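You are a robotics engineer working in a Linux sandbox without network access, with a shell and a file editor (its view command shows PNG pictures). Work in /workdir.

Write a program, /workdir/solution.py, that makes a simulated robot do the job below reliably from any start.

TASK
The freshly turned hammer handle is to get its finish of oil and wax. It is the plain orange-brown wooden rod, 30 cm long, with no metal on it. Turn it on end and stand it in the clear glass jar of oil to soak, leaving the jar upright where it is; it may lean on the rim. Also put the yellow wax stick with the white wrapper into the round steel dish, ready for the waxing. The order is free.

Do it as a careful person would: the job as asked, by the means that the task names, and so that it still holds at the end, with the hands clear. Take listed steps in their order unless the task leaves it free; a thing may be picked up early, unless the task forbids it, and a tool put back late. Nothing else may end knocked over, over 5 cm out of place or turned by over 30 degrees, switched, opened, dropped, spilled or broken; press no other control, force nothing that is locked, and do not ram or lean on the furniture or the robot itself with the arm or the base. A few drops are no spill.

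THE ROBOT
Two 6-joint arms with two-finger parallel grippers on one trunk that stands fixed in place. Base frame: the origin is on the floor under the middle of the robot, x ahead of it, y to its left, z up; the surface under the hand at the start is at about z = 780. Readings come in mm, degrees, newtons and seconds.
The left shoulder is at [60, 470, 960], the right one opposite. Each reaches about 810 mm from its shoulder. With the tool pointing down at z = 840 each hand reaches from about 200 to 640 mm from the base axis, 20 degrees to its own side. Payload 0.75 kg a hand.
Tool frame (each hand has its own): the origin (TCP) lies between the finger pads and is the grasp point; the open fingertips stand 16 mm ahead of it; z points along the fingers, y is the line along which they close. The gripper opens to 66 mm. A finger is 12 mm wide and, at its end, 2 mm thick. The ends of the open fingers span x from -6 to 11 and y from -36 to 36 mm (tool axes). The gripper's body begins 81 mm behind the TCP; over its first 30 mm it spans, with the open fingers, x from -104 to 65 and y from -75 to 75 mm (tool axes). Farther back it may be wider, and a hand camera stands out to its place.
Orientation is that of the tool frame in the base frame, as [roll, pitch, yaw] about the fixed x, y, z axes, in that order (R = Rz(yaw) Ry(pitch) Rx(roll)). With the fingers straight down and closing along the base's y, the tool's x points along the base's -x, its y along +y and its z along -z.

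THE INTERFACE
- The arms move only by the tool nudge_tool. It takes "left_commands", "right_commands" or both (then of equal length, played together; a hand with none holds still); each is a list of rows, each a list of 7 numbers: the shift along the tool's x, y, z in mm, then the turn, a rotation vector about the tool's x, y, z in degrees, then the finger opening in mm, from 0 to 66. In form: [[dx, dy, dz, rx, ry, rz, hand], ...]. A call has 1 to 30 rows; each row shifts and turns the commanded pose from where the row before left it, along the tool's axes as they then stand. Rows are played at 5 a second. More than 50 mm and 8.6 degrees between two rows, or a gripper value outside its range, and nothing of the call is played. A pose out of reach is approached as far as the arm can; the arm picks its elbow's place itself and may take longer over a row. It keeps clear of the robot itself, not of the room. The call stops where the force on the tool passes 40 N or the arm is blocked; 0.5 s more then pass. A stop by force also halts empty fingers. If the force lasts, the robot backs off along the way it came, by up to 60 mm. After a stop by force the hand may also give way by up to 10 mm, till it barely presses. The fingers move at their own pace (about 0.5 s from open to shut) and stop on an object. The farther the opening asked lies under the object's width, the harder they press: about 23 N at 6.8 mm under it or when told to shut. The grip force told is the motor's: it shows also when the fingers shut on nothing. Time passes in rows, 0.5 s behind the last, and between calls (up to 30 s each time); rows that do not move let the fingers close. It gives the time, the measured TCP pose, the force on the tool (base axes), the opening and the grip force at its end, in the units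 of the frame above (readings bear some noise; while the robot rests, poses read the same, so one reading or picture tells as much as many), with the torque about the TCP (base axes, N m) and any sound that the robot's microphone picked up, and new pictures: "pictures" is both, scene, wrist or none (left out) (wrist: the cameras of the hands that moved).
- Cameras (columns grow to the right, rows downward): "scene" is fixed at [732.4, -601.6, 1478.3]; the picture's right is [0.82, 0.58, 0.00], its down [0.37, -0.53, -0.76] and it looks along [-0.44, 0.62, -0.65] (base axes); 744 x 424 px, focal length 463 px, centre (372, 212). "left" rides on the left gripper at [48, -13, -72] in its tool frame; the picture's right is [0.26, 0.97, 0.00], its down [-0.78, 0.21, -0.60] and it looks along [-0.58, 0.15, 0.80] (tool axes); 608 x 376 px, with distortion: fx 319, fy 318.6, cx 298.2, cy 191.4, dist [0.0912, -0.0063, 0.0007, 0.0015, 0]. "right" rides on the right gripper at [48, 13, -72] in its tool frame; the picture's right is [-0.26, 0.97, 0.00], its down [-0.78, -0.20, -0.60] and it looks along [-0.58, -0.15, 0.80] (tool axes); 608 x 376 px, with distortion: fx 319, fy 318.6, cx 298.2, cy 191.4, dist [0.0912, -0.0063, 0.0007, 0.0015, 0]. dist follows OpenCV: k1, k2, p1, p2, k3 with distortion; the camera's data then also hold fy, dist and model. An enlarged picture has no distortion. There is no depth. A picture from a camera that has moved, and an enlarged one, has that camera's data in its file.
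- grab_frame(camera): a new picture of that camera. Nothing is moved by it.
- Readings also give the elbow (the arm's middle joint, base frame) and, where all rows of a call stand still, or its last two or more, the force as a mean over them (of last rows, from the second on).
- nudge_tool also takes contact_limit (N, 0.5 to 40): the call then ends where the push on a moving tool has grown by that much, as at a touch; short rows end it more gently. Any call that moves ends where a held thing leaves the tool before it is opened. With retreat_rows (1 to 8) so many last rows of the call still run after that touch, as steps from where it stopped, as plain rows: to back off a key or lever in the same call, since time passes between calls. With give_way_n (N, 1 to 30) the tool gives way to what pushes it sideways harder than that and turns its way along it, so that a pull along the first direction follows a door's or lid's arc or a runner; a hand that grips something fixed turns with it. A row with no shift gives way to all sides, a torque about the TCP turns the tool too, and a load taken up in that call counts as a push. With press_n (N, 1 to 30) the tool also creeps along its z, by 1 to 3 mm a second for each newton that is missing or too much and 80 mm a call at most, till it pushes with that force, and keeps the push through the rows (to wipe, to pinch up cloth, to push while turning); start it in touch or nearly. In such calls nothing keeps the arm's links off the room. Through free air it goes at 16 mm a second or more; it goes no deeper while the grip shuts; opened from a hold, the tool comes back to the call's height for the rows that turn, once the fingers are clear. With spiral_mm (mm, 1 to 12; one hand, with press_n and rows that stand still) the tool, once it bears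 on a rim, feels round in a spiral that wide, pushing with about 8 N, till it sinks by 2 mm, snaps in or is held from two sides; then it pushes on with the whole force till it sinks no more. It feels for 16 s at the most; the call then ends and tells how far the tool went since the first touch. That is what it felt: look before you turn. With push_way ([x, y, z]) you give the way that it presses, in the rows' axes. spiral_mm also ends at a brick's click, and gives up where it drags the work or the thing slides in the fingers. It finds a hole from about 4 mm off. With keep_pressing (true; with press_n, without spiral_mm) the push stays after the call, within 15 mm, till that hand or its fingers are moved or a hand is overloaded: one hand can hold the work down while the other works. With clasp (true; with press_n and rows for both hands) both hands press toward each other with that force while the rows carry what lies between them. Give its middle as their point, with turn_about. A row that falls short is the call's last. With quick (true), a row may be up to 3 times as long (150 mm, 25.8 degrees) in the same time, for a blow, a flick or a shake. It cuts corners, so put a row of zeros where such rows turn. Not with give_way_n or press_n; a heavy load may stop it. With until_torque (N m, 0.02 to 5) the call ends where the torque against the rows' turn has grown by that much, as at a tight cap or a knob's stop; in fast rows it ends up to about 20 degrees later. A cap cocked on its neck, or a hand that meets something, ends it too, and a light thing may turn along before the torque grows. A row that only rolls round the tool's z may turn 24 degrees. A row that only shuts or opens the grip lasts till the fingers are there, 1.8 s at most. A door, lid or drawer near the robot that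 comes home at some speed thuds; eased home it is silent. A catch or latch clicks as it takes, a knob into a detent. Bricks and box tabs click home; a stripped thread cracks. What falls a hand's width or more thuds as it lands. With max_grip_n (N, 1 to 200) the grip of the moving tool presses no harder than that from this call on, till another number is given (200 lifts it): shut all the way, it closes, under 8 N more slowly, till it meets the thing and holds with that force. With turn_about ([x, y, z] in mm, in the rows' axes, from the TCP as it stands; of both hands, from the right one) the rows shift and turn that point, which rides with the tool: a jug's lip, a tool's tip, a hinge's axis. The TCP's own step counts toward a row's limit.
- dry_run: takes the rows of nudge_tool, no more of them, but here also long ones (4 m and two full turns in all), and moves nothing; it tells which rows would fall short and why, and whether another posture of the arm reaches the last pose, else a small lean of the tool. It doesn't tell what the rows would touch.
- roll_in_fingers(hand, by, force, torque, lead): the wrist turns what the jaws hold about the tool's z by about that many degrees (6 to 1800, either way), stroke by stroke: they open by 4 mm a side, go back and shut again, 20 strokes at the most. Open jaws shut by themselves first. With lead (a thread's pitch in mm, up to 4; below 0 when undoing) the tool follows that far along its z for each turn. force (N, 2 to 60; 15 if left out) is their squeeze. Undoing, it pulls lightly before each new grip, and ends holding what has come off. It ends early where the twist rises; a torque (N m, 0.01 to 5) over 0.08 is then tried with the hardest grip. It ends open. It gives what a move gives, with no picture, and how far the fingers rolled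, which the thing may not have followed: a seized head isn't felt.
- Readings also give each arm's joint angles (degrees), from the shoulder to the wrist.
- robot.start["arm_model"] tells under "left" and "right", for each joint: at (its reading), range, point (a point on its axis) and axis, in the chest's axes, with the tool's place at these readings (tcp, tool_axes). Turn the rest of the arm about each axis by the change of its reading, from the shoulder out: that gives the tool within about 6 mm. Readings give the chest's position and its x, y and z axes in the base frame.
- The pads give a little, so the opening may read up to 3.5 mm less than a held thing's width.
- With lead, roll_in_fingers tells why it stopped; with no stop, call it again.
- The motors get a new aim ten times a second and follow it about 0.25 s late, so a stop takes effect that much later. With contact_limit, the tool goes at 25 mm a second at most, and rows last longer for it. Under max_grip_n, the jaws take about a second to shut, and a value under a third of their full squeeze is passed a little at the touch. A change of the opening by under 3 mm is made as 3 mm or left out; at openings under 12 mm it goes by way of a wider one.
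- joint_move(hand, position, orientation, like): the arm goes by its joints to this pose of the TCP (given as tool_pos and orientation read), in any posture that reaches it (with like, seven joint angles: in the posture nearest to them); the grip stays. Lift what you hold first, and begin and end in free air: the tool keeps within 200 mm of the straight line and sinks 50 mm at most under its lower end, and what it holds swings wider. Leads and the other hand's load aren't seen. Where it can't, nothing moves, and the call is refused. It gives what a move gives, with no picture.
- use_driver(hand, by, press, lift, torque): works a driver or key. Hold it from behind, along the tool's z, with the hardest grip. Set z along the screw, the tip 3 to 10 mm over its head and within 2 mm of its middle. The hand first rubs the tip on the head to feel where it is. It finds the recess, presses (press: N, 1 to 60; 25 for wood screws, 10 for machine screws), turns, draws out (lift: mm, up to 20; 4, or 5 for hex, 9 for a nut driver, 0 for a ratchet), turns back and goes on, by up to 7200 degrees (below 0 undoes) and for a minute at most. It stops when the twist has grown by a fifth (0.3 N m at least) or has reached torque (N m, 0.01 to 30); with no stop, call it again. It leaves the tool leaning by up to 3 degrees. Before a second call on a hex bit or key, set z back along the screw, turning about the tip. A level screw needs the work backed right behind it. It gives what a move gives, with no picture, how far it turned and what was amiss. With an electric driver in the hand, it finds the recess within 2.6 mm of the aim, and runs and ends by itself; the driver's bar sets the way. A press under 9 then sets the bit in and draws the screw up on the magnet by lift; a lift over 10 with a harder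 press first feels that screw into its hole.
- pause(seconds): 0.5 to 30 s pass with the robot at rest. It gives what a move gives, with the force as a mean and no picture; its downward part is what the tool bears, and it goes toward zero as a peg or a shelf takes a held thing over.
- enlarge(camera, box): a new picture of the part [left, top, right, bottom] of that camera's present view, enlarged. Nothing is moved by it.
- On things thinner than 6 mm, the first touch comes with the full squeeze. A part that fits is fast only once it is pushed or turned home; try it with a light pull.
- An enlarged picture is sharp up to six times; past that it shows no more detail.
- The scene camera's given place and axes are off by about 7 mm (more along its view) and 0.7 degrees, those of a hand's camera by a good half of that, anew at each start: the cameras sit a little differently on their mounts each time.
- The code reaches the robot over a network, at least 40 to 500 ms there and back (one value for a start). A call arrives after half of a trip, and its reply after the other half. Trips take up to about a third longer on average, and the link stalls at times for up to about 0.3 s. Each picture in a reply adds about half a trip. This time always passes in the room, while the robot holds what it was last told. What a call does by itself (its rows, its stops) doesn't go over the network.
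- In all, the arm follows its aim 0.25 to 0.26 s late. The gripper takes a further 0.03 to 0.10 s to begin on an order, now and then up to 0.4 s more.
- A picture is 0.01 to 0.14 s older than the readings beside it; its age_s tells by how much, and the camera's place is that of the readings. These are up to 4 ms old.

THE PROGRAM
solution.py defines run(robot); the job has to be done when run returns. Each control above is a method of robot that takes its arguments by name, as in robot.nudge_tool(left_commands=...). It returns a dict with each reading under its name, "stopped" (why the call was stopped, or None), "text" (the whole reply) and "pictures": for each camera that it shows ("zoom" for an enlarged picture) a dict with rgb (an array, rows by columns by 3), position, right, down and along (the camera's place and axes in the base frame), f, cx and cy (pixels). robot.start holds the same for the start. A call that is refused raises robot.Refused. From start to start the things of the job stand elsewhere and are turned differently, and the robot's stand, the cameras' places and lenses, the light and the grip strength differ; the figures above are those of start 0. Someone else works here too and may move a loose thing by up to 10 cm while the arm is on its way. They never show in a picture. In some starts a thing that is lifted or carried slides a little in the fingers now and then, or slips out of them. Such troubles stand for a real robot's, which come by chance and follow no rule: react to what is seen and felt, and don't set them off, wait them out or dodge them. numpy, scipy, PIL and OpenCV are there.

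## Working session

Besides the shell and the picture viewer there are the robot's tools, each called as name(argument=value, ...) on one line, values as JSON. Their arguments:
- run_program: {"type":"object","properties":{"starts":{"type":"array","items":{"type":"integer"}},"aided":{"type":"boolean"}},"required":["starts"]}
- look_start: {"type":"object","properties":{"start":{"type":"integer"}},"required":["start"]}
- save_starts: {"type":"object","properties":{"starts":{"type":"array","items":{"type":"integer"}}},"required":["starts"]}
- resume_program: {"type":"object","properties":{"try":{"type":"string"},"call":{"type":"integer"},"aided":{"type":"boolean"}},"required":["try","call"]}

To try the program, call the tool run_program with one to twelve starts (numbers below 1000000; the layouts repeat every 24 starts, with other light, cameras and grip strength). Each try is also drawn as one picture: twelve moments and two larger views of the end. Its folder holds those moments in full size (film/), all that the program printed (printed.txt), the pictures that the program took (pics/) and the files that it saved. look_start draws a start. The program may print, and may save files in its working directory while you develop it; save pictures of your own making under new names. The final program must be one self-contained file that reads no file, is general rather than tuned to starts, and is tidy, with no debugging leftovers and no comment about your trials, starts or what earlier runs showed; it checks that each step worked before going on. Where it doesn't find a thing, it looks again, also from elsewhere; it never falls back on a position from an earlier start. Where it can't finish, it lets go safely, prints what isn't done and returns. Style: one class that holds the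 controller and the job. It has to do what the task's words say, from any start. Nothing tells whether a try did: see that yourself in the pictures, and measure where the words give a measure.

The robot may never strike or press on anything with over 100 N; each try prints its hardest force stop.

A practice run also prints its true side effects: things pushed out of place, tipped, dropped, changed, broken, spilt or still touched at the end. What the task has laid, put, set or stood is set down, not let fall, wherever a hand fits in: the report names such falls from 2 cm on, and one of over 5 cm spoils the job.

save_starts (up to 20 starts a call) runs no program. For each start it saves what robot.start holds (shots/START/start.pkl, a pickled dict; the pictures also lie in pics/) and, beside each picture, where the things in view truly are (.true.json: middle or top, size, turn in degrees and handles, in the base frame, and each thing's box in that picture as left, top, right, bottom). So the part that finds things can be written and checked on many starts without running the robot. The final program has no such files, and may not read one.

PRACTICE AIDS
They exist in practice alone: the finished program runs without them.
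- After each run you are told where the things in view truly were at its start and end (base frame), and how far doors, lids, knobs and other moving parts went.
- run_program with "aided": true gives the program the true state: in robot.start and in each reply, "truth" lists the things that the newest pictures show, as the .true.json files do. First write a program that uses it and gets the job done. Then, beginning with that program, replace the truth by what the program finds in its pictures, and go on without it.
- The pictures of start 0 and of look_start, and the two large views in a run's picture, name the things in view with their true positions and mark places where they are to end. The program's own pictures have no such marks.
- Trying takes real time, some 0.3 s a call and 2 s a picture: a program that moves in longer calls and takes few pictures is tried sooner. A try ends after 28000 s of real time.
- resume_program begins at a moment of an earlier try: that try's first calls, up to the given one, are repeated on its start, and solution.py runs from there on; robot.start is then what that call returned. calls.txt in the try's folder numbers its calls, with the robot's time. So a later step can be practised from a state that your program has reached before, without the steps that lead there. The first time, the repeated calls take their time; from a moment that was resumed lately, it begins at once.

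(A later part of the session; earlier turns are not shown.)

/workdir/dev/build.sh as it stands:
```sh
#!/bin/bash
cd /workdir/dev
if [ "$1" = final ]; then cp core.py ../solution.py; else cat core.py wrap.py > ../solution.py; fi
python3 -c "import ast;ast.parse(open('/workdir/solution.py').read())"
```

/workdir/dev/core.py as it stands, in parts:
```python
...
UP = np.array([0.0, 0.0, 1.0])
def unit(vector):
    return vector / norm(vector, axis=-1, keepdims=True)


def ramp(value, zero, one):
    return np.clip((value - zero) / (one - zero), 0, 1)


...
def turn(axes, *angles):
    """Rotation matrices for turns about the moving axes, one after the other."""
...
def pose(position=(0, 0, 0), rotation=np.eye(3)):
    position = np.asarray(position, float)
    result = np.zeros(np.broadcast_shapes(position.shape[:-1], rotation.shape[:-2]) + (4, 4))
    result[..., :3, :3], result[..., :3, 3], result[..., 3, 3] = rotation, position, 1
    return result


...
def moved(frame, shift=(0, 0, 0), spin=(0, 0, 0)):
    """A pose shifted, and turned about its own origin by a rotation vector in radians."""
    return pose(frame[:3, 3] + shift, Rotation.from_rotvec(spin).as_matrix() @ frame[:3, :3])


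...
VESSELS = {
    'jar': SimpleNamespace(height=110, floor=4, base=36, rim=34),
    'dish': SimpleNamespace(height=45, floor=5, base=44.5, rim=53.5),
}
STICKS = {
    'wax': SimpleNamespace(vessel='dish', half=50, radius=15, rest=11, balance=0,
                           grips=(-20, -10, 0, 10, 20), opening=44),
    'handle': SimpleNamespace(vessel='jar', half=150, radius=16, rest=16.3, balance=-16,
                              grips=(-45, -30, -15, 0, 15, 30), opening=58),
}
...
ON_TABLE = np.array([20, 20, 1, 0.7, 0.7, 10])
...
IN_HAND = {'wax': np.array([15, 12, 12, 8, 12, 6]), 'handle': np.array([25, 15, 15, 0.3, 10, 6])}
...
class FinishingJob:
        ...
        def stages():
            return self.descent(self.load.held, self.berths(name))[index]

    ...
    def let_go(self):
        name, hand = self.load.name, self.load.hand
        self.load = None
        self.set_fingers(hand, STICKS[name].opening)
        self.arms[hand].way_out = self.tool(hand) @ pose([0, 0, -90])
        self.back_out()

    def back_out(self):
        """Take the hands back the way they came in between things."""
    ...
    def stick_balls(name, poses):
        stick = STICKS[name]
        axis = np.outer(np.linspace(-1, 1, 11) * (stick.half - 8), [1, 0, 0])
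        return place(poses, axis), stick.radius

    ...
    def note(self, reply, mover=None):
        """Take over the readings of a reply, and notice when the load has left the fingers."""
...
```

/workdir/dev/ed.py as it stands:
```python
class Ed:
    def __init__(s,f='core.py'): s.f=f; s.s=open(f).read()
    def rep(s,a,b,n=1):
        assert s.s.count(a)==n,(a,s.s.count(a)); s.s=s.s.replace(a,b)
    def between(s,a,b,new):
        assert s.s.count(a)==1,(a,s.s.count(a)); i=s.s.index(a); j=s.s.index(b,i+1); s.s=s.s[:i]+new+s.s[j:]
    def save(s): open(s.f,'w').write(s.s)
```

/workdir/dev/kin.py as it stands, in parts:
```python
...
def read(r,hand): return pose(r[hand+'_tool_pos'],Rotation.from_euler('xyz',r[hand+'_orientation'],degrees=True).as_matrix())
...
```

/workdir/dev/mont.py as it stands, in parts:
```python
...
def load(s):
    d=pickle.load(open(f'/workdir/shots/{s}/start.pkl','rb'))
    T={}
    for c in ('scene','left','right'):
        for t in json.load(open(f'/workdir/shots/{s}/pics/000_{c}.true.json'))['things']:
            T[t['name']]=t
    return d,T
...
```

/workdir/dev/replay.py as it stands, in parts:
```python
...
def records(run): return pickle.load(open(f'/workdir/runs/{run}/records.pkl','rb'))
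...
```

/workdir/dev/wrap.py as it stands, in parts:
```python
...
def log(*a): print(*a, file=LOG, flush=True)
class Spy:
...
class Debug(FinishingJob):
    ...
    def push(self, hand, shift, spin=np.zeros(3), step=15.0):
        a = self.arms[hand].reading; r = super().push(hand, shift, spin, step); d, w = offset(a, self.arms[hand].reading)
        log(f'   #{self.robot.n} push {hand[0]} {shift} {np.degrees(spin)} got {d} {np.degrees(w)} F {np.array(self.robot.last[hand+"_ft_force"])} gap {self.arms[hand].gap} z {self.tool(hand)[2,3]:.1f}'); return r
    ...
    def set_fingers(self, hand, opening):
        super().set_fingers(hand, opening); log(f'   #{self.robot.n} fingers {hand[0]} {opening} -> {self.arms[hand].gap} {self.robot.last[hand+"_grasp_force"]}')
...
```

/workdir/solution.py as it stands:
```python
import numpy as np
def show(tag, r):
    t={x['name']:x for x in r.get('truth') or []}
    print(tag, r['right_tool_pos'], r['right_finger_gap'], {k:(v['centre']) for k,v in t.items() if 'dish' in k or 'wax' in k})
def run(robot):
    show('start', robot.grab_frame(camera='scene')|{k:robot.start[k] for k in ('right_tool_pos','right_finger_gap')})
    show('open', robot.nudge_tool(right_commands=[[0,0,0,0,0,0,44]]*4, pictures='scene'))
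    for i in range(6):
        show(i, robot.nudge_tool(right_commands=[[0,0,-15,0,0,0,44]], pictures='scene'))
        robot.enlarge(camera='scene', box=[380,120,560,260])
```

View /workdir/dev/v.png

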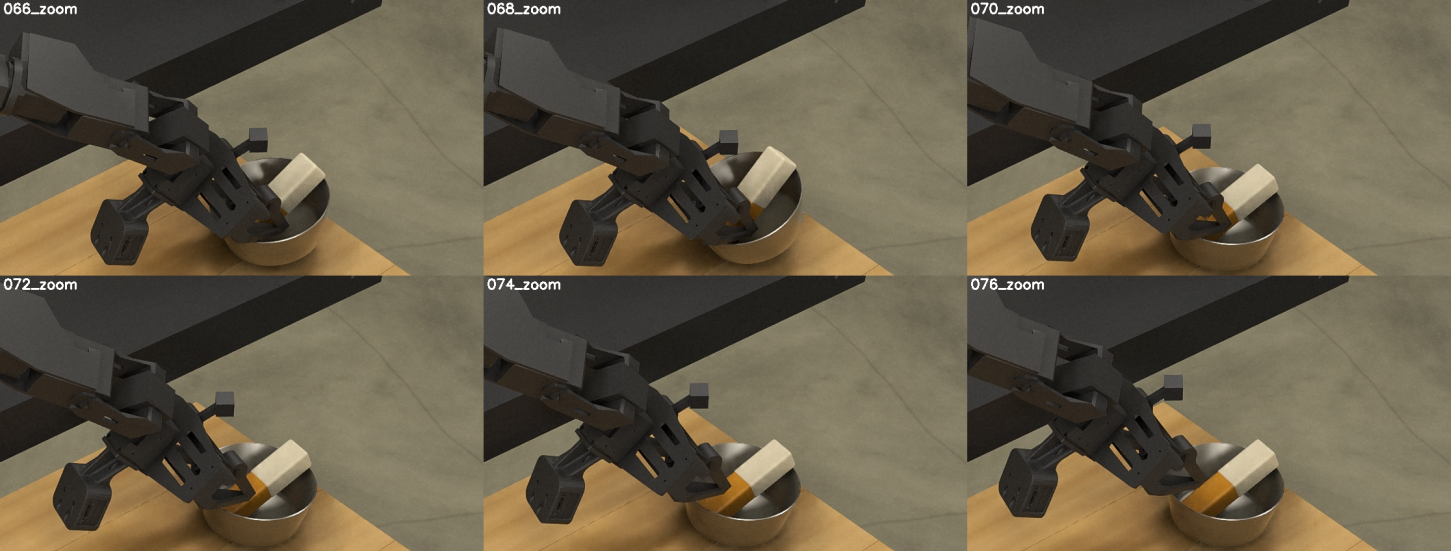

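```bash
cd /workdir/dev; cat > e7.py <<'E'
from ed import Ed
e = Ed()
e.between('''    def let_go(self):''', '''    def back_out''', '''    def let_go(self):
        """Open the fingers and take them off the load: upward, or backward from one that stands."""
        name, hand = self.load.name, self.load.hand
        standing = abs(self.things[name][2, 0]) > 0.9
        self.load = None
        self.set_fingers(hand, STICKS[name].opening)
        tool = self.tool(hand)
        self.arms[hand].way_out = tool @ pose([0, 0, -90]) if standing else moved(tool, UP * 70)
        if standing:
            self.push(hand, UP * 12)        # takes up the arm's slack, so that it does not sink
        self.back_out()

''')
e.rep('''            under, aside, liking = 0, 0, 0.5 * (end < 0)''', '''            under, aside, retreat, liking = 0, 0, 90, 0.5 * (end < 0)''')
e.rep('''            under, aside, liking = stick.rest, 27, 0.7 * (slope > 34)''', '''            under, aside, retreat, liking = stick.rest, 27, 0, 0.7 * (slope > 34)''')
e.rep('''                               feet=feet, liking=liking, heights=(depth + 25, depth - 15))''',
      '''                               feet=feet, liking=liking, heights=(depth + 25, depth - 15),
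                               retreat=retreat)''')
e.rep('''liking=1.5 * ramp(poses[:, 0, 3], 380, 300), heights=(55, 25))''', '''liking=1.5 * ramp(poses[:, 0, 3], 380, 300), heights=(55, 25),
                               retreat=0)''')
e.rep('''SimpleNamespace(poses=spot, heights=(55, 25)))''', '''SimpleNamespace(poses=spot, heights=(55, 25), retreat=0))''')
e.rep('''tool @ pose([0, 0, -90])], -3)''', '''tool @ pose([0, 0, -goals.retreat])], -3)''')
e.rep('''                + 3 * (sight @ unit(target - scene)) ** 4 + 40''', '''                + 6 * (sight @ (stages[0] @ self.load.held)[:3, 0]) ** 4
                + 3 * (sight @ unit(target - scene)) ** 4 + 40''')
e.rep('''                play = IN_HAND[name] if name == carried else ON_TABLE * [doubt, doubt, 1, 1, 1, doubt]
''', '''                play = ON_TABLE * [doubt, doubt, 1, 1, 1, doubt]
                if name == carried:
                    play = IN_HAND[name] * np.repeat([0.4 if self.arms[self.load.hand].located else 1, 1], 3)
''')
e.rep('''way_out=None) for hand''', '''way_out=None, located=False) for hand''')
e.rep('''        arm.twist = arm.reading[:3, :3].T @ tool[:3, :3]
''', '''        arm.twist = arm.reading[:3, :3].T @ tool[:3, :3]
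        arm.located = True
''')
e.rep('''            return
        for attempt, daring''', '''            return
        arm.located = False     # the readings are off in another way in another posture
        for attempt, daring''')
e.save()
E
python3 e7.py; ./build.sh; ls ../runs | grep _start58; grep -n -B12 -A6 SETBACK ../runs/*_start58/log.txt | cut -c1-230
```

```text
008_start58
71-   #62 fingers l 0 -> 24.5 23.8
72-   #63 push l [ 0.5 -0.8 55.5] [ 0. -0.  0.] got [-0.1  1.3 35.2] [ 1.4  1.4 -0.2] F [ -1.2   0.  -10.3] gap 24.5 z 834.8
73-   #64 push l [ 0.6 -2.1 20.3] [-0. -0.  0.] got [ 1.4 -2.9 19.9] [-0.   0.   0.1] F [ 1.9 -0.7 -8.7] gap 24.5 z 854.7
74-PUT
75-[19] #67 refresh() -> False: s:j 0.87/1.00 s:h 0.90/1.00 s:h 0.57/1.00
76-   #68 fingers r 66.0 -> 66.1 0.1
77-   #69 swing r [ 76.    7.  104.6 -11.4  34.7  23.5] -> [-0.3  0.3  0.4  0.4  0.7 -0.5] at [187.2   2.6 964.8] gap 66.1 t 84.6
78-   #70 swing l [ 51.5  33.5  70.4 -11.3  90.4 -39.8] -> [-0.1  2.7 -0.1  0.4 -0.6 -0.3] at [353.  151.4 884.9] gap 24.1 t 86.3
79-   #71 swing l [ 52.3  28.7  81.5 -19.1  94.8 -37. ] -> [-0.1  2.7 -0.4  0.6 -0.4 -0.1] at [331.7 209.9 893.3] gap 24.1 t 87.4
80-[20] #74 look(['wax', 'dish'], ['scene', 'right', 'left'], 60) -> True: s:w 0.80/0.58 s:d 0.76/0.87 r:w 0.37/0.55 r:d 0.49/1.00 l:w 0.81/0.46 l:d 0.17/0.50
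81-      bias l [-17.7  16.5   6.6] [-0.9  2.4 -2.4] r [-24.2   7.2  -5.7] [ 1.2 -0.9 -2.9]
82-      held [-2.   1.4 12.9] axis [100.    0.5  -1.3] rel [ 48.   61.8 115.7] dir [ 0.6 81.4 58.1] TRUE [ 42.  67. 108.] 35 89.0
83:SETBACK RuntimeError('the way into the dish has changed')
84-PUT
85-[21] #77 refresh() -> False: s:j 0.87/1.00 s:d 0.68/0.94 s:h 0.90/1.00 s:h 0.56/1.00
86-   #77 fingers r 66.0 -> 66.1 0.0
87-   #78 swing r [ 85.5  25.5  73.1 -20.8  64.4  58.4] -> [-0.3  0.1  1.1  0.5 -0.6 -0.7] at [142.6  67.3 967.4] gap 66.1 t 92.7
88-   #79 swing l [49.  29.5 78.7 -1.3 93.7 -2. ] -> [ 0.2  1.5  0.6 -0.4  0.2 -0.6] at [311.7 184.1 906.5] gap 24.1 t 94.4
89-   #80 swing l [46.3 31.7 77.5 15.3 95.3 26.8] -> [ 0.   0.4  0.6 -0.3 -0.2 -0.4] at [286.9 155.3 911.2] gap 24.1 t 95.7
--
125-   #112 push r [ -4.   21.7 -37.1] [0.7 0.7 1.2] got [ -4.9  18.7 -37.6] [0.5 0.9 1.2] F [-10.8  -9.9   2.5] gap 58.1 z 834.5
126-   #113 push r [0.9 3.  0. ] [ 0. -0. -0.] got [ 2.4  3.4 -0.6] [ 0.2 -0.3  0.1] F [-12.1 -10.6   0.6] gap 58.1 z 833.9
127-[31] #114 look(['handle'], ['right'], 16.5) -> True: r:h 0.98/0.65
128-      bias l [-25.9  13.7  -1.5] [-0.3  0.9 -3.6] r [-17.1   0.3  -2. ] [ 2.1  0.7 -1.6]
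129-   #115 push r [ -2.   -4.3 -35.4] [-0. -0. -0.] got [ -0.8  -0.4 -30. ] [ 0.4 -0.3 -0.1] F [2.4 2.7 5.5] gap 58.1 z 805.4
130-   #116 push r [-1.2 -3.9 -5.4] [-0.  0. -0.] got [-1.  -3.9 -5.4] [0. 0. 0.] F [2.5 2.8 5.6] gap 58.1 z 800.0
131-   #117 fingers r 0 -> 24.1 23.7
132-   #118 push r [ 0.3  0.4 55.7] [-0.  0. -0.] got [-6.9 -6.2 34.7] [-1.9  2.3  0.3] F [-1.  -0.5 -9.8] gap 24.1 z 834.0
133-   #119 push r [ 7.2  6.6 21. ] [ 0. -0. -0.] got [ 8.3  6.9 21.3] [ 0.1 -0.1 -0.1] F [-0.7 -2.  -9.6] gap 24.1 z 855.3
134-PUT
135-[32] #121 refresh() -> False: s:j 0.91/1.00 s:d 0.62/1.00
136-LAY (45.0,)
137:SETBACK RuntimeError('the right hand cannot bring the handle any further')
138-PUT
139-[33] #123 refresh() -> False: s:j 0.88/1.00 s:d 0.63/1.00
140-LAY (45.0,)
141:SETBACK RuntimeError('the right hand cannot bring the handle any further')
142-PUT
143-[34] #125 refresh() -> False: s:j 0.86/1.00 s:d 0.63/1.00
144-LAY (45.0,)
145:SETBACK RuntimeError('the right hand cannot bring the handle any further')
146-PUT
147-[35] #127 refresh() -> False: s:j 0.88/1.00 s:d 0.61/1.00
148-LAY (45.0,)
149:SETBACK RuntimeError('the right hand cannot bring the handle any further')
150-LAY ()
151-   #128 swing r [ 44.   57.3  29.9   2.4  90.5 -44.4] -> [-0.1  0.7  0.7 -0.2  0.1 -0.4] at [461.9 -56.1 874.3] gap 24.1 t 150.9
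152-SET DOWN
153-   #129 push r [ -2.2   0.5 -30. ] [-0.  0. -0.] got [ -2.1   0.4 -33.7] [-0.1  0.1  0. ] F [13.  11.7  2. ] gap 24.1 z 840.6
154-   #130 push r [ -0.  -0. -20.] [0. 0. 0.] got [  0.8   1.7 -12.5] [ 0.7 -0.5 -0.1] F [-0.2 -0.4  3.8] gap 24.1 z 828.1
155-   #131 push r [ -0.  -0. -20.] [0. 0. 0.] got [  0.2   0.2 -19.8] [ 0.1 -0.  -0.1] F [3.9 4.3 4.6] gap 24.1 z 808.3
156-   #132 push r [-0. -0. -7.] [0. 0. 0.] got [-0.4 -0.4 -7.7] [-0.1  0.  -0. ] F [6.6 5.6 3.4] gap 24.1 z 800.6
157-   #133 push r [-0. -0. -7.] [0. 0. 0.] got [ 0.7  0.4 -1. ] [ 0.2 -0.2 -0. ] F [13.6 13.3 13. ] gap 24.1 z 799.6
158-   #134 push r [ 0.  0. 10.] [0. 0. 0.] got [-0.2 -0.1  0.1] [-0.   0.  -0.1] F [14.5 13.8  1.5] gap 24.1 z 799.7
159-   #135 fingers r 58 -> 58.1 0.0
160-   #136 push r [-2.7 -3.2 89.9] [0. 0. 0.] got [-4.1 -4.5 68. ] [-1.8  1.9  0.2] F [-2.3 -3.4 -7.1] gap 58.1 z 868.0
161-   #137 push r [ 1.4  1.3 21.9] [ 0. -0. -0.] got [ 3.   3.  46.8] [ 1.7 -1.6  0.2] F [-19.2 -18.9  -3.1] gap 58.1 z 914.8
162-   #138 push r [ -1.6  -1.7 -24.9] [ 0. -0. -0.] got [ -4.7  -4.  -47.1] [-1.5  1.5 -0.4] F [27.5 25.9 -0.3] gap 58.1 z 867.7
163-   #139 push r [ 3.1  2.3 22.2] [ 0. -0.  0.] got [ 4.2  3.9 44.6] [ 1.5 -1.5  0.3] F [-21.6 -20.4  -4.9] gap 58.1 z 912.3
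164-   #140 push r [ -1.1  -1.6 -22.4] [ 0. -0. -0.] got [ -2.2  -2.1 -41.2] [-1.3  1.3 -0.2] F [23.6 22.9  1.3] gap 58.1 z 871.1
165-   #141 push r [ 1.1  0.5 18.8] [ 0. -0. -0.] got [ 3.5  2.5 36.9] [ 1.3 -1.3  0.2] F [-21.1 -19.5  -3.6] gap 58.1 z 908.0
166-   #142 push r [ -2.4  -2.  -18.1] [ 0. -0. -0.] got [ -3.9  -3.9 -40.1] [-1.5  1.5 -0.2] F [27.6 26.4 -0.1] gap 58.1 z 867.9
167:SETBACK RuntimeError('the right hand stays 22 mm short of its goal')
168-   #143 swing r [ 21.5 -25.2 106.6   2.2  97.9  -1.6] -> [ 0.1  1.5 -0.3  0.  -0.  -0.3] at [ 253.8 -378.  1095.9] gap 58.1 t 174.8
169-[36] #145 find('jar', True, None) -> None: s:j 0.88/1.00
170-      at [468.2 197.9 780. ] [ 98.4 -18.1   0. ] False
171-[37] #146 find('dish', True, None) -> None: s:d 0.61/1.00
172-      at [290.7 154.  780. ] [99.9 -5.3  0. ] False
173-[38] #147 find('wax', True, None) -> None: s:w 0.66/1.00 s:w 0.52/1.00 s:w 0.52/1.00
```

```bash
cd /workdir/dev; cat > fault.py <<'E'


# ---- fault injection (practice only)
KINDS = ['vessel-late', 'vessel-early', 'stick-1', 'stick-2', 'drop-lift', 'drop-route', 'drop-over', 'slide']
class Faulty(Debug):
    blind_refresh = 0; blind_look = 0; fired = False; drop = None
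    def setup(self):
        seed = int(abs(sum(self.robot.start['left_tool_pos']) * 1000 + self.robot.start['right_tool_pos'][0] * 77)) % 2**31
        self.rng = np.random.default_rng(seed)
        self.kind = KINDS[self.rng.integers(len(KINDS))]; self.victim = ['wax', 'handle'][self.rng.integers(2)]
        print('FAULT', self.kind, self.victim); log('FAULT', self.kind, self.victim)
    def wrong(self, name):
        for _ in range(200):
            a = self.rng.uniform(0, 6.28); d = self.rng.uniform(30, 100) * np.array([np.cos(a), np.sin(a), 0])
            new = moved(self.things[name], d, UP * self.rng.uniform(-.4, .4) * (name in STICKS))
            pts = self.stick_balls(name, new)[0] if name in STICKS else new[None, :3, 3]
            ok = 290 < new[0, 3] < 640 and new[1, 3] < 230
            for o, P in self.things.items():
                if o != name and not (self.load and self.load.name == o):
                    q = self.stick_balls(o, P)[0] if o in STICKS else P[None, :3, 3]
                    ok &= norm(pts[:, None, :2] - q[:, :2], axis=-1).min() > 30 + sum(55 if x in VESSELS else 16 for x in (o, name))
            if ok: break
        self.things[name] = new; self.fired = True; log('INJECT', name, d); print('INJECT', name, d.round())
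    def refresh(self):
        if self.blind_refresh: self.blind_refresh -= 1; return False
        return super().refresh()
    def look(self, wanted, cameras, landmarks=0):
        if self.blind_look: self.blind_look -= 1; return True
        if self.drop == 'look' and self.load and self.load.name in wanted: self.let_slip()
        return super().look(wanted, cameras, landmarks)
    def pick(self, name):
        if not self.fired and name == self.victim and self.kind.startswith('stick'):
            self.wrong(name); self.blind_refresh = 1; self.blind_look = int(self.kind[-1]) - 1
        return super().pick(name)
    def let_slip(self):
        self.drop = None; hand = self.load.hand; log('INJECT drop at', self.things[self.load.name][:3, 3]); print('INJECT drop at', self.things[self.load.name][:3, 3].round())
        self.robot.nudge_tool(**{f'{hand}_commands': [[0, 0, 0, 0, 0, 0, 45]] * 3})
        self.note(self.robot.nudge_tool(**{f'{hand}_commands': [[0, 0, 0, 0, 0, 0, 0]] * 4}), hand)
    def swing(self, hand, joints):
        r = super().swing(hand, joints)
        if self.drop == 'swing' and self.load and self.load.hand == hand: self.let_slip()
        return r
    def put(self):
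        name = self.load.name
        if not self.fired and name == self.victim:
            if self.kind.startswith('vessel'):
                self.wrong(STICKS[name].vessel); self.blind_refresh = 1; self.blind_look = int(self.kind == 'vessel-late')
            elif self.kind == 'slide':
                d, a = self.rng.uniform(-15, 15), self.rng.choice([-1, 1]) * self.rng.uniform(10, 22); self.fired = True
                self.load.held = pose(rotation=turn('Y', a)) @ self.load.held @ pose([d, 0, 0]); print('INJECT slide', round(d), round(a))
            elif self.kind.startswith('drop'):
                self.fired = True; self.drop = {'drop-route': 'swing', 'drop-over': 'look'}.get(self.kind)
                if not self.drop: self.let_slip()
        return super().put()
def run(robot):
    J = Faulty(Spy(robot)); t = time.time(); c = time.process_time(); J.setup()
    try: J.run()
    except Exception: log(traceback.format_exc()); print(traceback.format_exc()[-700:])
    log('END', J.robot.last['clock'], 'calls', J.robot.n, 'real', round(time.time() - t), 'cpu', round(time.process_time() - c))
    J.records[:] = [(m, a, {k: v for k, v in s.items() if k != 'rng'}, p, t) for m, a, s, p, t in J.records]
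    pickle.dump(J.records, open('records.pkl', 'wb'))
E
cat > build.sh <<'E'
#!/bin/bash
cd /workdir/dev
if [ "$1" = final ]; then cp core.py ../solution.py; elif [ "$1" = fault ]; then cat core.py wrap.py fault.py > ../solution.py; else cat core.py wrap.py > ../solution.py; fi
python3 -c "import ast;ast.parse(open('/workdir/solution.py').read())"
E
./build.sh fault
```

```text
(no output)
```

run_program(starts=[200,201,202,203,204,205,206,207,208,210,211,212], aided=true)

```text
start 200: the program ran to its end; ended at 404 s after 216 calls; force stops 0; side effects: none; picture: runs/021_start200/film.png
truly, at the start (base frame, mm): hammer handle middle [393.0, -220.0, 796.0], turned 0.0 degrees; jar of finishing oil middle [574.0, 76.0, 835.0], turned 132.0 degrees; wax stick middle [581.0, -108.0, 791.0], turned -27.0 degrees; steel oil dish middle [301.0, 169.0, 803.0], turned -1.0 degrees; centre punch middle [517.0, -278.0, 786.0], turned -86.0 degrees
truly, at the end (base frame, mm): hammer handle middle [571.0, 74.0, 934.0], turned 78.0 degrees; jar of finishing oil middle [574.0, 76.0, 835.0], turned 132.0 degrees; wax stick middle [292.0, 184.0, 817.0], turned 92.0 degrees; steel oil dish middle [292.0, 174.0, 803.0], turned -6.0 degrees; coarse sanding block middle [530.0, -490.0, 795.0], turned -94.0 degrees; centre punch middle [517.0, -278.0, 786.0], turned -86.0 degrees
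truly, parts that move: caliper leg turns from 0 (shut) to 45 (open) degrees: 0 at the start, 0 to 0 on the way, 0 at the end; banjo lock lever turns from 0 (shut) to 50 (open) degrees: -0 at the start, -0 to -0 on the way, -0 at the end; tool rest lock lever turns from 0 (shut) to 90 (open) degrees: 0 at the start, 0 to 0 on the way, 0 at the end
FAULT stick-2 handle
Setback: the way into the dish has changed
Setback: the right hand stays 22 mm short of its goal
Setback: the way into the dish has changed
Setback: the right hand cannot bring the wax any further
INJECT handle [39.  1.  0.]
Setback: the handle is not where it was
Done: the wax is in the dish.
Done: the handle is in the jar.

start 201: the program ran to its end; ended at 227 s after 143 calls; force stops 0; side effects: wax stick was dropped, not set down; wax stick was let fall 6 cm into its place; picture: runs/021_start201/film.png
truly, at the start (base frame, mm): hammer handle middle [443.0, -170.0, 796.0], turned 0.0 degrees; jar of finishing oil middle [627.0, 145.0, 835.0], turned -152.0 degrees; wax stick middle [582.0, -45.0, 791.0], turned 177.0 degrees; steel oil dish middle [330.0, 55.0, 803.0], turned -12.0 degrees; centre punch middle [567.0, -228.0, 786.0], turned -86.0 degrees
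truly, at the end (base frame, mm): hammer handle middle [603.0, 149.0, 933.0], turned -1.0 degrees; jar of finishing oil middle [627.0, 145.0, 835.0], turned -152.0 degrees; wax stick middle [332.0, 61.0, 816.0], turned 58.0 degrees; steel oil dish middle [330.0, 57.0, 803.0], turned -12.0 degrees
truly, parts that move: caliper leg turns from 0 (shut) to 45 (open) degrees: 0 at the start, 0 to 0 on the way, 0 at the end; left bench drawer slides from 0 (shut) to 340 (open) mm: 0 at the start, 0 to 0 on the way, 0 at the end
FAULT drop-over wax
INJECT drop at [337.  35. 887.]
Setback: the wax slipped out of the fingers
Done: the wax is in the dish.
Done: the handle is in the jar.

start 202: the program ran to its end; ended at 259 s after 184 calls; force stops 0; side effects: none; picture: runs/021_start202/film.png
truly, at the start (base frame, mm): hammer handle middle [393.0, -170.0, 796.0], turned 0.0 degrees; jar of finishing oil middle [492.0, 182.0, 835.0], turned -155.0 degrees; wax stick middle [578.0, -69.0, 791.0], turned 66.0 degrees; steel oil dish middle [354.0, 194.0, 803.0], turned -128.0 degrees; centre punch middle [517.0, -228.0, 786.0], turned -86.0 degrees; caliper leg middle [596.0, -212.0, 784.0], turned to 0.0 degrees (shut 0.0, open 45.0)
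truly, at the end (base frame, mm): hammer handle middle [497.0, 182.0, 934.0], turned 23.0 degrees; jar of finishing oil middle [493.0, 181.0, 835.0], turned -154.0 degrees; wax stick middle [352.0, 189.0, 816.0], turned 42.0 degrees; steel oil dish middle [354.0, 194.0, 803.0], turned -128.0 degrees; coarse sanding block middle [530.0, -440.0, 795.0], turned -94.0 degrees; centre punch middle [517.0, -228.0, 786.0], turned -86.0 degrees
truly, parts that move: caliper leg turns from 0 (shut) to 45 (open) degrees: 0 at the start, 0 to 0 on the way, 0 at the end
FAULT slide wax
INJECT slide -5 -14
Setback: the wax or the dish was not where expected
Done: the wax is in the dish.
Done: the handle is in the jar.

start 203: the program ran to its end; ended at 181 s after 128 calls; force stops 0; side effects: none; picture: runs/021_start203/film.png
truly, at the start (base frame, mm): hammer handle middle [393.0, -170.0, 796.0], turned 0.0 degrees; jar of finishing oil middle [585.0, 51.0, 835.0], turned 84.0 degrees; wax stick middle [484.0, -107.0, 791.0], turned 5.0 degrees; steel oil dish middle [425.0, 112.0, 803.0], turned 55.0 degrees; centre punch middle [517.0, -228.0, 786.0], turned -86.0 degrees; caliper leg middle [596.0, -211.0, 784.0], turned to 0.0 degrees (shut 0.0, open 45.0); coarse sanding block middle [530.0, -440.0, 795.0], turned -94.0 degrees; outside calipers middle [645.0, -236.0, 781.0], turned -90.0 degrees
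truly, at the end (base frame, mm): hammer handle middle [582.0, 47.0, 934.0], turned 45.0 degrees; jar of finishing oil middle [585.0, 51.0, 835.0], turned 84.0 degrees; wax stick middle [430.0, 119.0, 817.0], turned 45.0 degrees; steel oil dish middle [425.0, 112.0, 803.0], turned 55.0 degrees; coarse sanding block middle [530.0, -440.0, 795.0], turned -94.0 degrees; centre punch middle [517.0, -228.0, 786.0], turned -86.0 degrees
truly, parts that move: caliper leg turns from 0 (shut) to 45 (open) degrees: 0 at the start, 0 to 0 on the way, 0 at the end; tool rest lock lever turns from 0 (shut) to 90 (open) degrees: 0 at the start, 0 to 0 on the way, 0 at the end; banjo lock lever turns from 0 (shut) to 50 (open) degrees: -0 at the start, -0 to -0 on the way, -0 at the end
FAULT stick-1 wax
INJECT wax [ 78. -43.   0.]
Setback: the wax is not where it was
Done: the wax is in the dish.
Done: the handle is in the jar.

start 204: the program ran to its end; ended at 249 s after 164 calls; force stops 0; side effects: none; picture: runs/021_start204/film.png
truly, at the start (base frame, mm): hammer handle middle [393.0, -170.0, 796.0], turned 0.0 degrees; jar of finishing oil middle [513.0, 13.0, 835.0], turned 101.0 degrees; wax stick middle [640.0, -104.0, 791.0], turned 7.0 degrees; steel oil dish middle [382.0, 209.0, 803.0], turned -28.0 degrees; centre punch middle [517.0, -228.0, 786.0], turned -86.0 degrees; caliper leg middle [596.0, -211.0, 784.0], turned to 0.0 degrees (shut 0.0, open 45.0)
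truly, at the end (base frame, mm): hammer handle middle [514.0, 12.0, 934.0], turned 30.0 degrees; jar of finishing oil middle [513.0, 13.0, 835.0], turned 100.0 degrees; wax stick middle [373.0, 213.0, 817.0], turned 134.0 degrees; steel oil dish middle [382.0, 209.0, 803.0], turned -28.0 degrees; coarse sanding block middle [530.0, -440.0, 795.0], turned -94.0 degrees; centre punch middle [517.0, -228.0, 786.0], turned -86.0 degrees
truly, parts that move: caliper leg turns from 0 (shut) to 45 (open) degrees: 0 at the start, 0 to 0 on the way, 0 at the end; banjo lock lever turns from 0 (shut) to 50 (open) degrees: -0 at the start, -0 to -0 on the way, -0 at the end; tool rest lock lever turns from 0 (shut) to 90 (open) degrees: 0 at the start, 0 to 0 on the way, 0 at the end
FAULT slide handle
INJECT slide 6 -14
Done: the wax is in the dish.
Done: the handle is in the jar.

start 205: the program ran to its end; ended at 222 s after 152 calls; force stops 0; side effects: none; picture: runs/021_start205/film.png
truly, at the start (base frame, mm): hammer handle middle [393.0, -270.0, 796.0], turned 0.0 degrees; jar of finishing oil middle [630.0, -21.0, 835.0], turned 161.0 degrees; wax stick middle [606.0, -133.0, 791.0], turned 48.0 degrees; steel oil dish middle [452.0, 104.0, 803.0], turned 118.0 degrees; centre punch middle [517.0, -328.0, 786.0], turned -86.0 degrees; caliper leg middle [596.0, -311.0, 784.0], turned to 0.0 degrees (shut 0.0, open 45.0); outside calipers middle [645.0, -336.0, 781.0], turned -90.0 degrees
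truly, at the end (base frame, mm): hammer handle middle [638.0, 4.0, 934.0], turned 34.0 degrees; jar of finishing oil middle [631.0, -20.0, 835.0], turned 162.0 degrees; wax stick middle [457.0, 108.0, 816.0], turned 42.0 degrees; steel oil dish middle [452.0, 104.0, 803.0], turned 118.0 degrees; centre punch middle [517.0, -328.0, 786.0], turned -86.0 degrees; coarse sanding block middle [530.0, -540.0, 795.0], turned -94.0 degrees
truly, parts that move: caliper leg turns from 0 (shut) to 45 (open) degrees: 0 at the start, 0 to 0 on the way, 0 at the end; banjo lock lever turns from 0 (shut) to 50 (open) degrees: -0 at the start, -0 to -0 on the way, -0 at the end; tool rest lock lever turns from 0 (shut) to 90 (open) degrees: 0 at the start, 0 to 0 on the way, 0 at the end; tool rest turns from -25 (shut) to 25 (open) degrees: -0 at the start, -0 to -0 on the way, -0 at the end; tool rest post slides from -24 (shut) to 25 (open) mm: -0 at the start, -0 to -0 on the way, -0 at the end
FAULT drop-lift wax
INJECT drop at [ 611. -153.  847.]
Setback: the wax slipped out of the fingers
Done: the wax is in the dish.
Done: the handle is in the jar.

start 206: the program ran to its end; ended at 187 s after 132 calls; force stops 0; side effects: oil jar was pushed out of place; picture: runs/021_start206/film.png
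truly, at the start (base frame, mm): hammer handle middle [393.0, -170.0, 796.0], turned 0.0 degrees; jar of finishing oil middle [537.0, 80.0, 835.0], turned -165.0 degrees; wax stick middle [491.0, -49.0, 791.0], turned -39.0 degrees; steel oil dish middle [479.0, 226.0, 803.0], turned 65.0 degrees; centre punch middle [517.0, -228.0, 786.0], turned -86.0 degrees
truly, at the end (base frame, mm): hammer handle middle [500.0, 138.0, 934.0], turned 58.0 degrees; jar of finishing oil middle [503.0, 139.0, 835.0], turned -89.0 degrees; wax stick middle [476.0, 231.0, 817.0], turned -16.0 degrees; steel oil dish middle [481.0, 226.0, 803.0], turned 65.0 degrees; coarse sanding block middle [530.0, -440.0, 795.0], turned -94.0 degrees; centre punch middle [517.0, -228.0, 786.0], turned -86.0 degrees
truly, parts that move: caliper leg turns from 0 (shut) to 45 (open) degrees: 0 at the start, 0 to 0 on the way, 0 at the end
FAULT vessel-early wax
INJECT dish [-76. -18.   0.]
Setback: the dish was not where expected
Done: the wax is in the dish.
Done: the handle is in the jar.

start 207: the program ran to its end; ended at 174 s after 124 calls; force stops 0; side effects: none; picture: runs/021_start207/film.png
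truly, at the start (base frame, mm): hammer handle middle [393.0, -120.0, 796.0], turned 0.0 degrees; jar of finishing oil middle [536.0, 225.0, 835.0], turned 14.0 degrees; wax stick middle [484.0, 3.0, 791.0], turned -75.0 degrees; steel oil dish middle [306.0, 159.0, 803.0], turned -14.0 degrees; centre punch middle [517.0, -178.0, 786.0], turned -86.0 degrees; caliper leg middle [596.0, -162.0, 784.0], turned to 0.0 degrees (shut 0.0, open 45.0)
truly, at the end (base frame, mm): hammer handle middle [536.0, 226.0, 934.0], turned 40.0 degrees; jar of finishing oil middle [536.0, 225.0, 835.0], turned 14.0 degrees; wax stick middle [308.0, 170.0, 817.0], turned -91.0 degrees; steel oil dish middle [305.0, 161.0, 803.0], turned -13.0 degrees; coarse sanding block middle [530.0, -390.0, 795.0], turned -94.0 degrees; centre punch middle [517.0, -178.0, 786.0], turned -86.0 degrees
truly, parts that move: caliper leg turns from 0 (shut) to 45 (open) degrees: 0 at the start, 0 to 0 on the way, 0 at the end
FAULT stick-1 wax
INJECT wax [  7. -50.   0.]
Setback: the wax is not where it was
Done: the wax is in the dish.
Done: the handle is in the jar.

start 208: the program ran to its end; ended at 227 s after 160 calls; force stops 0; side effects: none; picture: runs/021_start208/film.png
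truly, at the start (base frame, mm): hammer handle middle [393.0, -220.0, 796.0], turned 0.0 degrees; jar of finishing oil middle [517.0, 138.0, 835.0], turned -140.0 degrees; wax stick middle [537.0, -172.0, 791.0], turned 5.0 degrees; steel oil dish middle [360.0, 65.0, 803.0], turned 108.0 degrees; centre punch middle [517.0, -278.0, 786.0], turned -86.0 degrees; caliper leg middle [596.0, -261.0, 784.0], turned to 0.0 degrees (shut 0.0, open 45.0); outside calipers middle [645.0, -286.0, 781.0], turned -90.0 degrees; coarse sanding block middle [530.0, -490.0, 795.0], turned -94.0 degrees
truly, at the end (base frame, mm): hammer handle middle [515.0, 137.0, 934.0], turned 70.0 degrees; jar of finishing oil middle [517.0, 138.0, 835.0], turned -140.0 degrees; wax stick middle [369.0, 67.0, 817.0], turned 17.0 degrees; steel oil dish middle [359.0, 65.0, 803.0], turned 108.0 degrees; centre punch middle [517.0, -278.0, 786.0], turned -86.0 degrees; coarse sanding block middle [530.0, -490.0, 795.0], turned -94.0 degrees
truly, parts that move: caliper leg turns from 0 (shut) to 45 (open) degrees: 0 at the start, 0 to 0 on the way, 0 at the end; banjo lock lever turns from 0 (shut) to 50 (open) degrees: -0 at the start, -0 to -0 on the way, -0 at the end
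FAULT slide handle
INJECT slide -11 11
Done: the wax is in the dish.
Done: the handle is in the jar.

start 210: the program ran to its end; ended at 241 s after 171 calls; force stops 0; side effects: none; picture: runs/021_start210/film.png
truly, at the start (base frame, mm): hammer handle middle [393.0, -120.0, 796.0], turned 0.0 degrees; jar of finishing oil middle [584.0, 78.0, 835.0], turned 26.0 degrees; wax stick middle [506.0, -69.0, 791.0], turned 29.0 degrees; steel oil dish middle [457.0, 219.0, 803.0], turned 103.0 degrees; centre punch middle [517.0, -178.0, 786.0], turned -86.0 degrees
truly, at the end (base frame, mm): hammer handle middle [585.0, 74.0, 934.0], turned 59.0 degrees; jar of finishing oil middle [584.0, 78.0, 835.0], turned 26.0 degrees; wax stick middle [469.0, 223.0, 818.0], turned 42.0 degrees; steel oil dish middle [458.0, 218.0, 803.0], turned 103.0 degrees; coarse sanding block middle [530.0, -390.0, 795.0], turned -94.0 degrees
truly, parts that move: caliper leg turns from 0 (shut) to 45 (open) degrees: 0 at the start, 0 to 0 on the way, 0 at the end; tool rest lock lever turns from 0 (shut) to 90 (open) degrees: 0 at the start, 0 to 0 on the way, 0 at the end; banjo lock lever turns from 0 (shut) to 50 (open) degrees: -0 at the start, -0 to -0 on the way, -0 at the end
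FAULT stick-1 handle
INJECT handle [-39.  13.   0.]
Setback: the handle is not where it was
Done: the wax is in the dish.
Done: the handle is in the jar.

start 211: the program ran to its end; ended at 187 s after 120 calls; force stops 0; side effects: none; picture: runs/021_start211/film.png
truly, at the start (base frame, mm): hammer handle middle [393.0, -120.0, 796.0], turned 0.0 degrees; jar of finishing oil middle [524.0, 106.0, 835.0], turned -173.0 degrees; wax stick middle [528.0, 23.0, 791.0], turned -13.0 degrees; steel oil dish middle [338.0, 211.0, 803.0], turned -70.0 degrees; centre punch middle [517.0, -178.0, 786.0], turned -86.0 degrees
truly, at the end (base frame, mm): hammer handle middle [524.0, 103.0, 934.0], turned 75.0 degrees; jar of finishing oil middle [524.0, 106.0, 835.0], turned -173.0 degrees; wax stick middle [331.0, 210.0, 816.0], turned 13.0 degrees; steel oil dish middle [337.0, 212.0, 803.0], turned -70.0 degrees; coarse sanding block middle [530.0, -390.0, 795.0], turned -94.0 degrees
truly, parts that move: caliper leg turns from 0 (shut) to 45 (open) degrees: 0 at the start, 0 to 0 on the way, 0 at the end; speed dial turns from 0 (shut) to 270 (open) degrees: 90 at the start, 90 to 90 on the way, 90 at the end
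FAULT vessel-early handle
INJECT jar [ -3. -64.   0.]
Setback: the way into the jar has changed
Done: the wax is in the dish.
Done: the handle is in the jar.

start 212: the program ran to its end; ended at 245 s after 179 calls; force stops 0; side effects: none; picture: runs/021_start212/film.png
truly, at the start (base frame, mm): hammer handle middle [393.0, -120.0, 796.0], turned 0.0 degrees; jar of finishing oil middle [593.0, 148.0, 835.0], turned -46.0 degrees; wax stick middle [573.0, -20.0, 791.0], turned 66.0 degrees; steel oil dish middle [366.0, 170.0, 803.0], turned 110.0 degrees; centre punch middle [517.0, -178.0, 786.0], turned -86.0 degrees; caliper leg middle [596.0, -162.0, 784.0], turned to 0.0 degrees (shut 0.0, open 45.0)
truly, at the end (base frame, mm): hammer handle middle [599.0, 143.0, 934.0], turned -6.0 degrees; jar of finishing oil middle [593.0, 148.0, 835.0], turned -46.0 degrees; wax stick middle [373.0, 176.0, 817.0], turned 75.0 degrees; steel oil dish middle [366.0, 170.0, 803.0], turned 110.0 degrees; coarse sanding block middle [530.0, -390.0, 795.0], turned -94.0 degrees
truly, parts that move: caliper leg turns from 0 (shut) to 45 (open) degrees: 0 at the start, 0 to 0 on the way, 0 at the end; banjo lock lever turns from 0 (shut) to 50 (open) degrees: -0 at the start, -0 to -0 on the way, -0 at the end
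FAULT stick-2 wax
INJECT wax [ 34. -31.   0.]
Setback: the wax is not where it was
Done: the wax is in the dish.
Done: the handle is in the jar.
```

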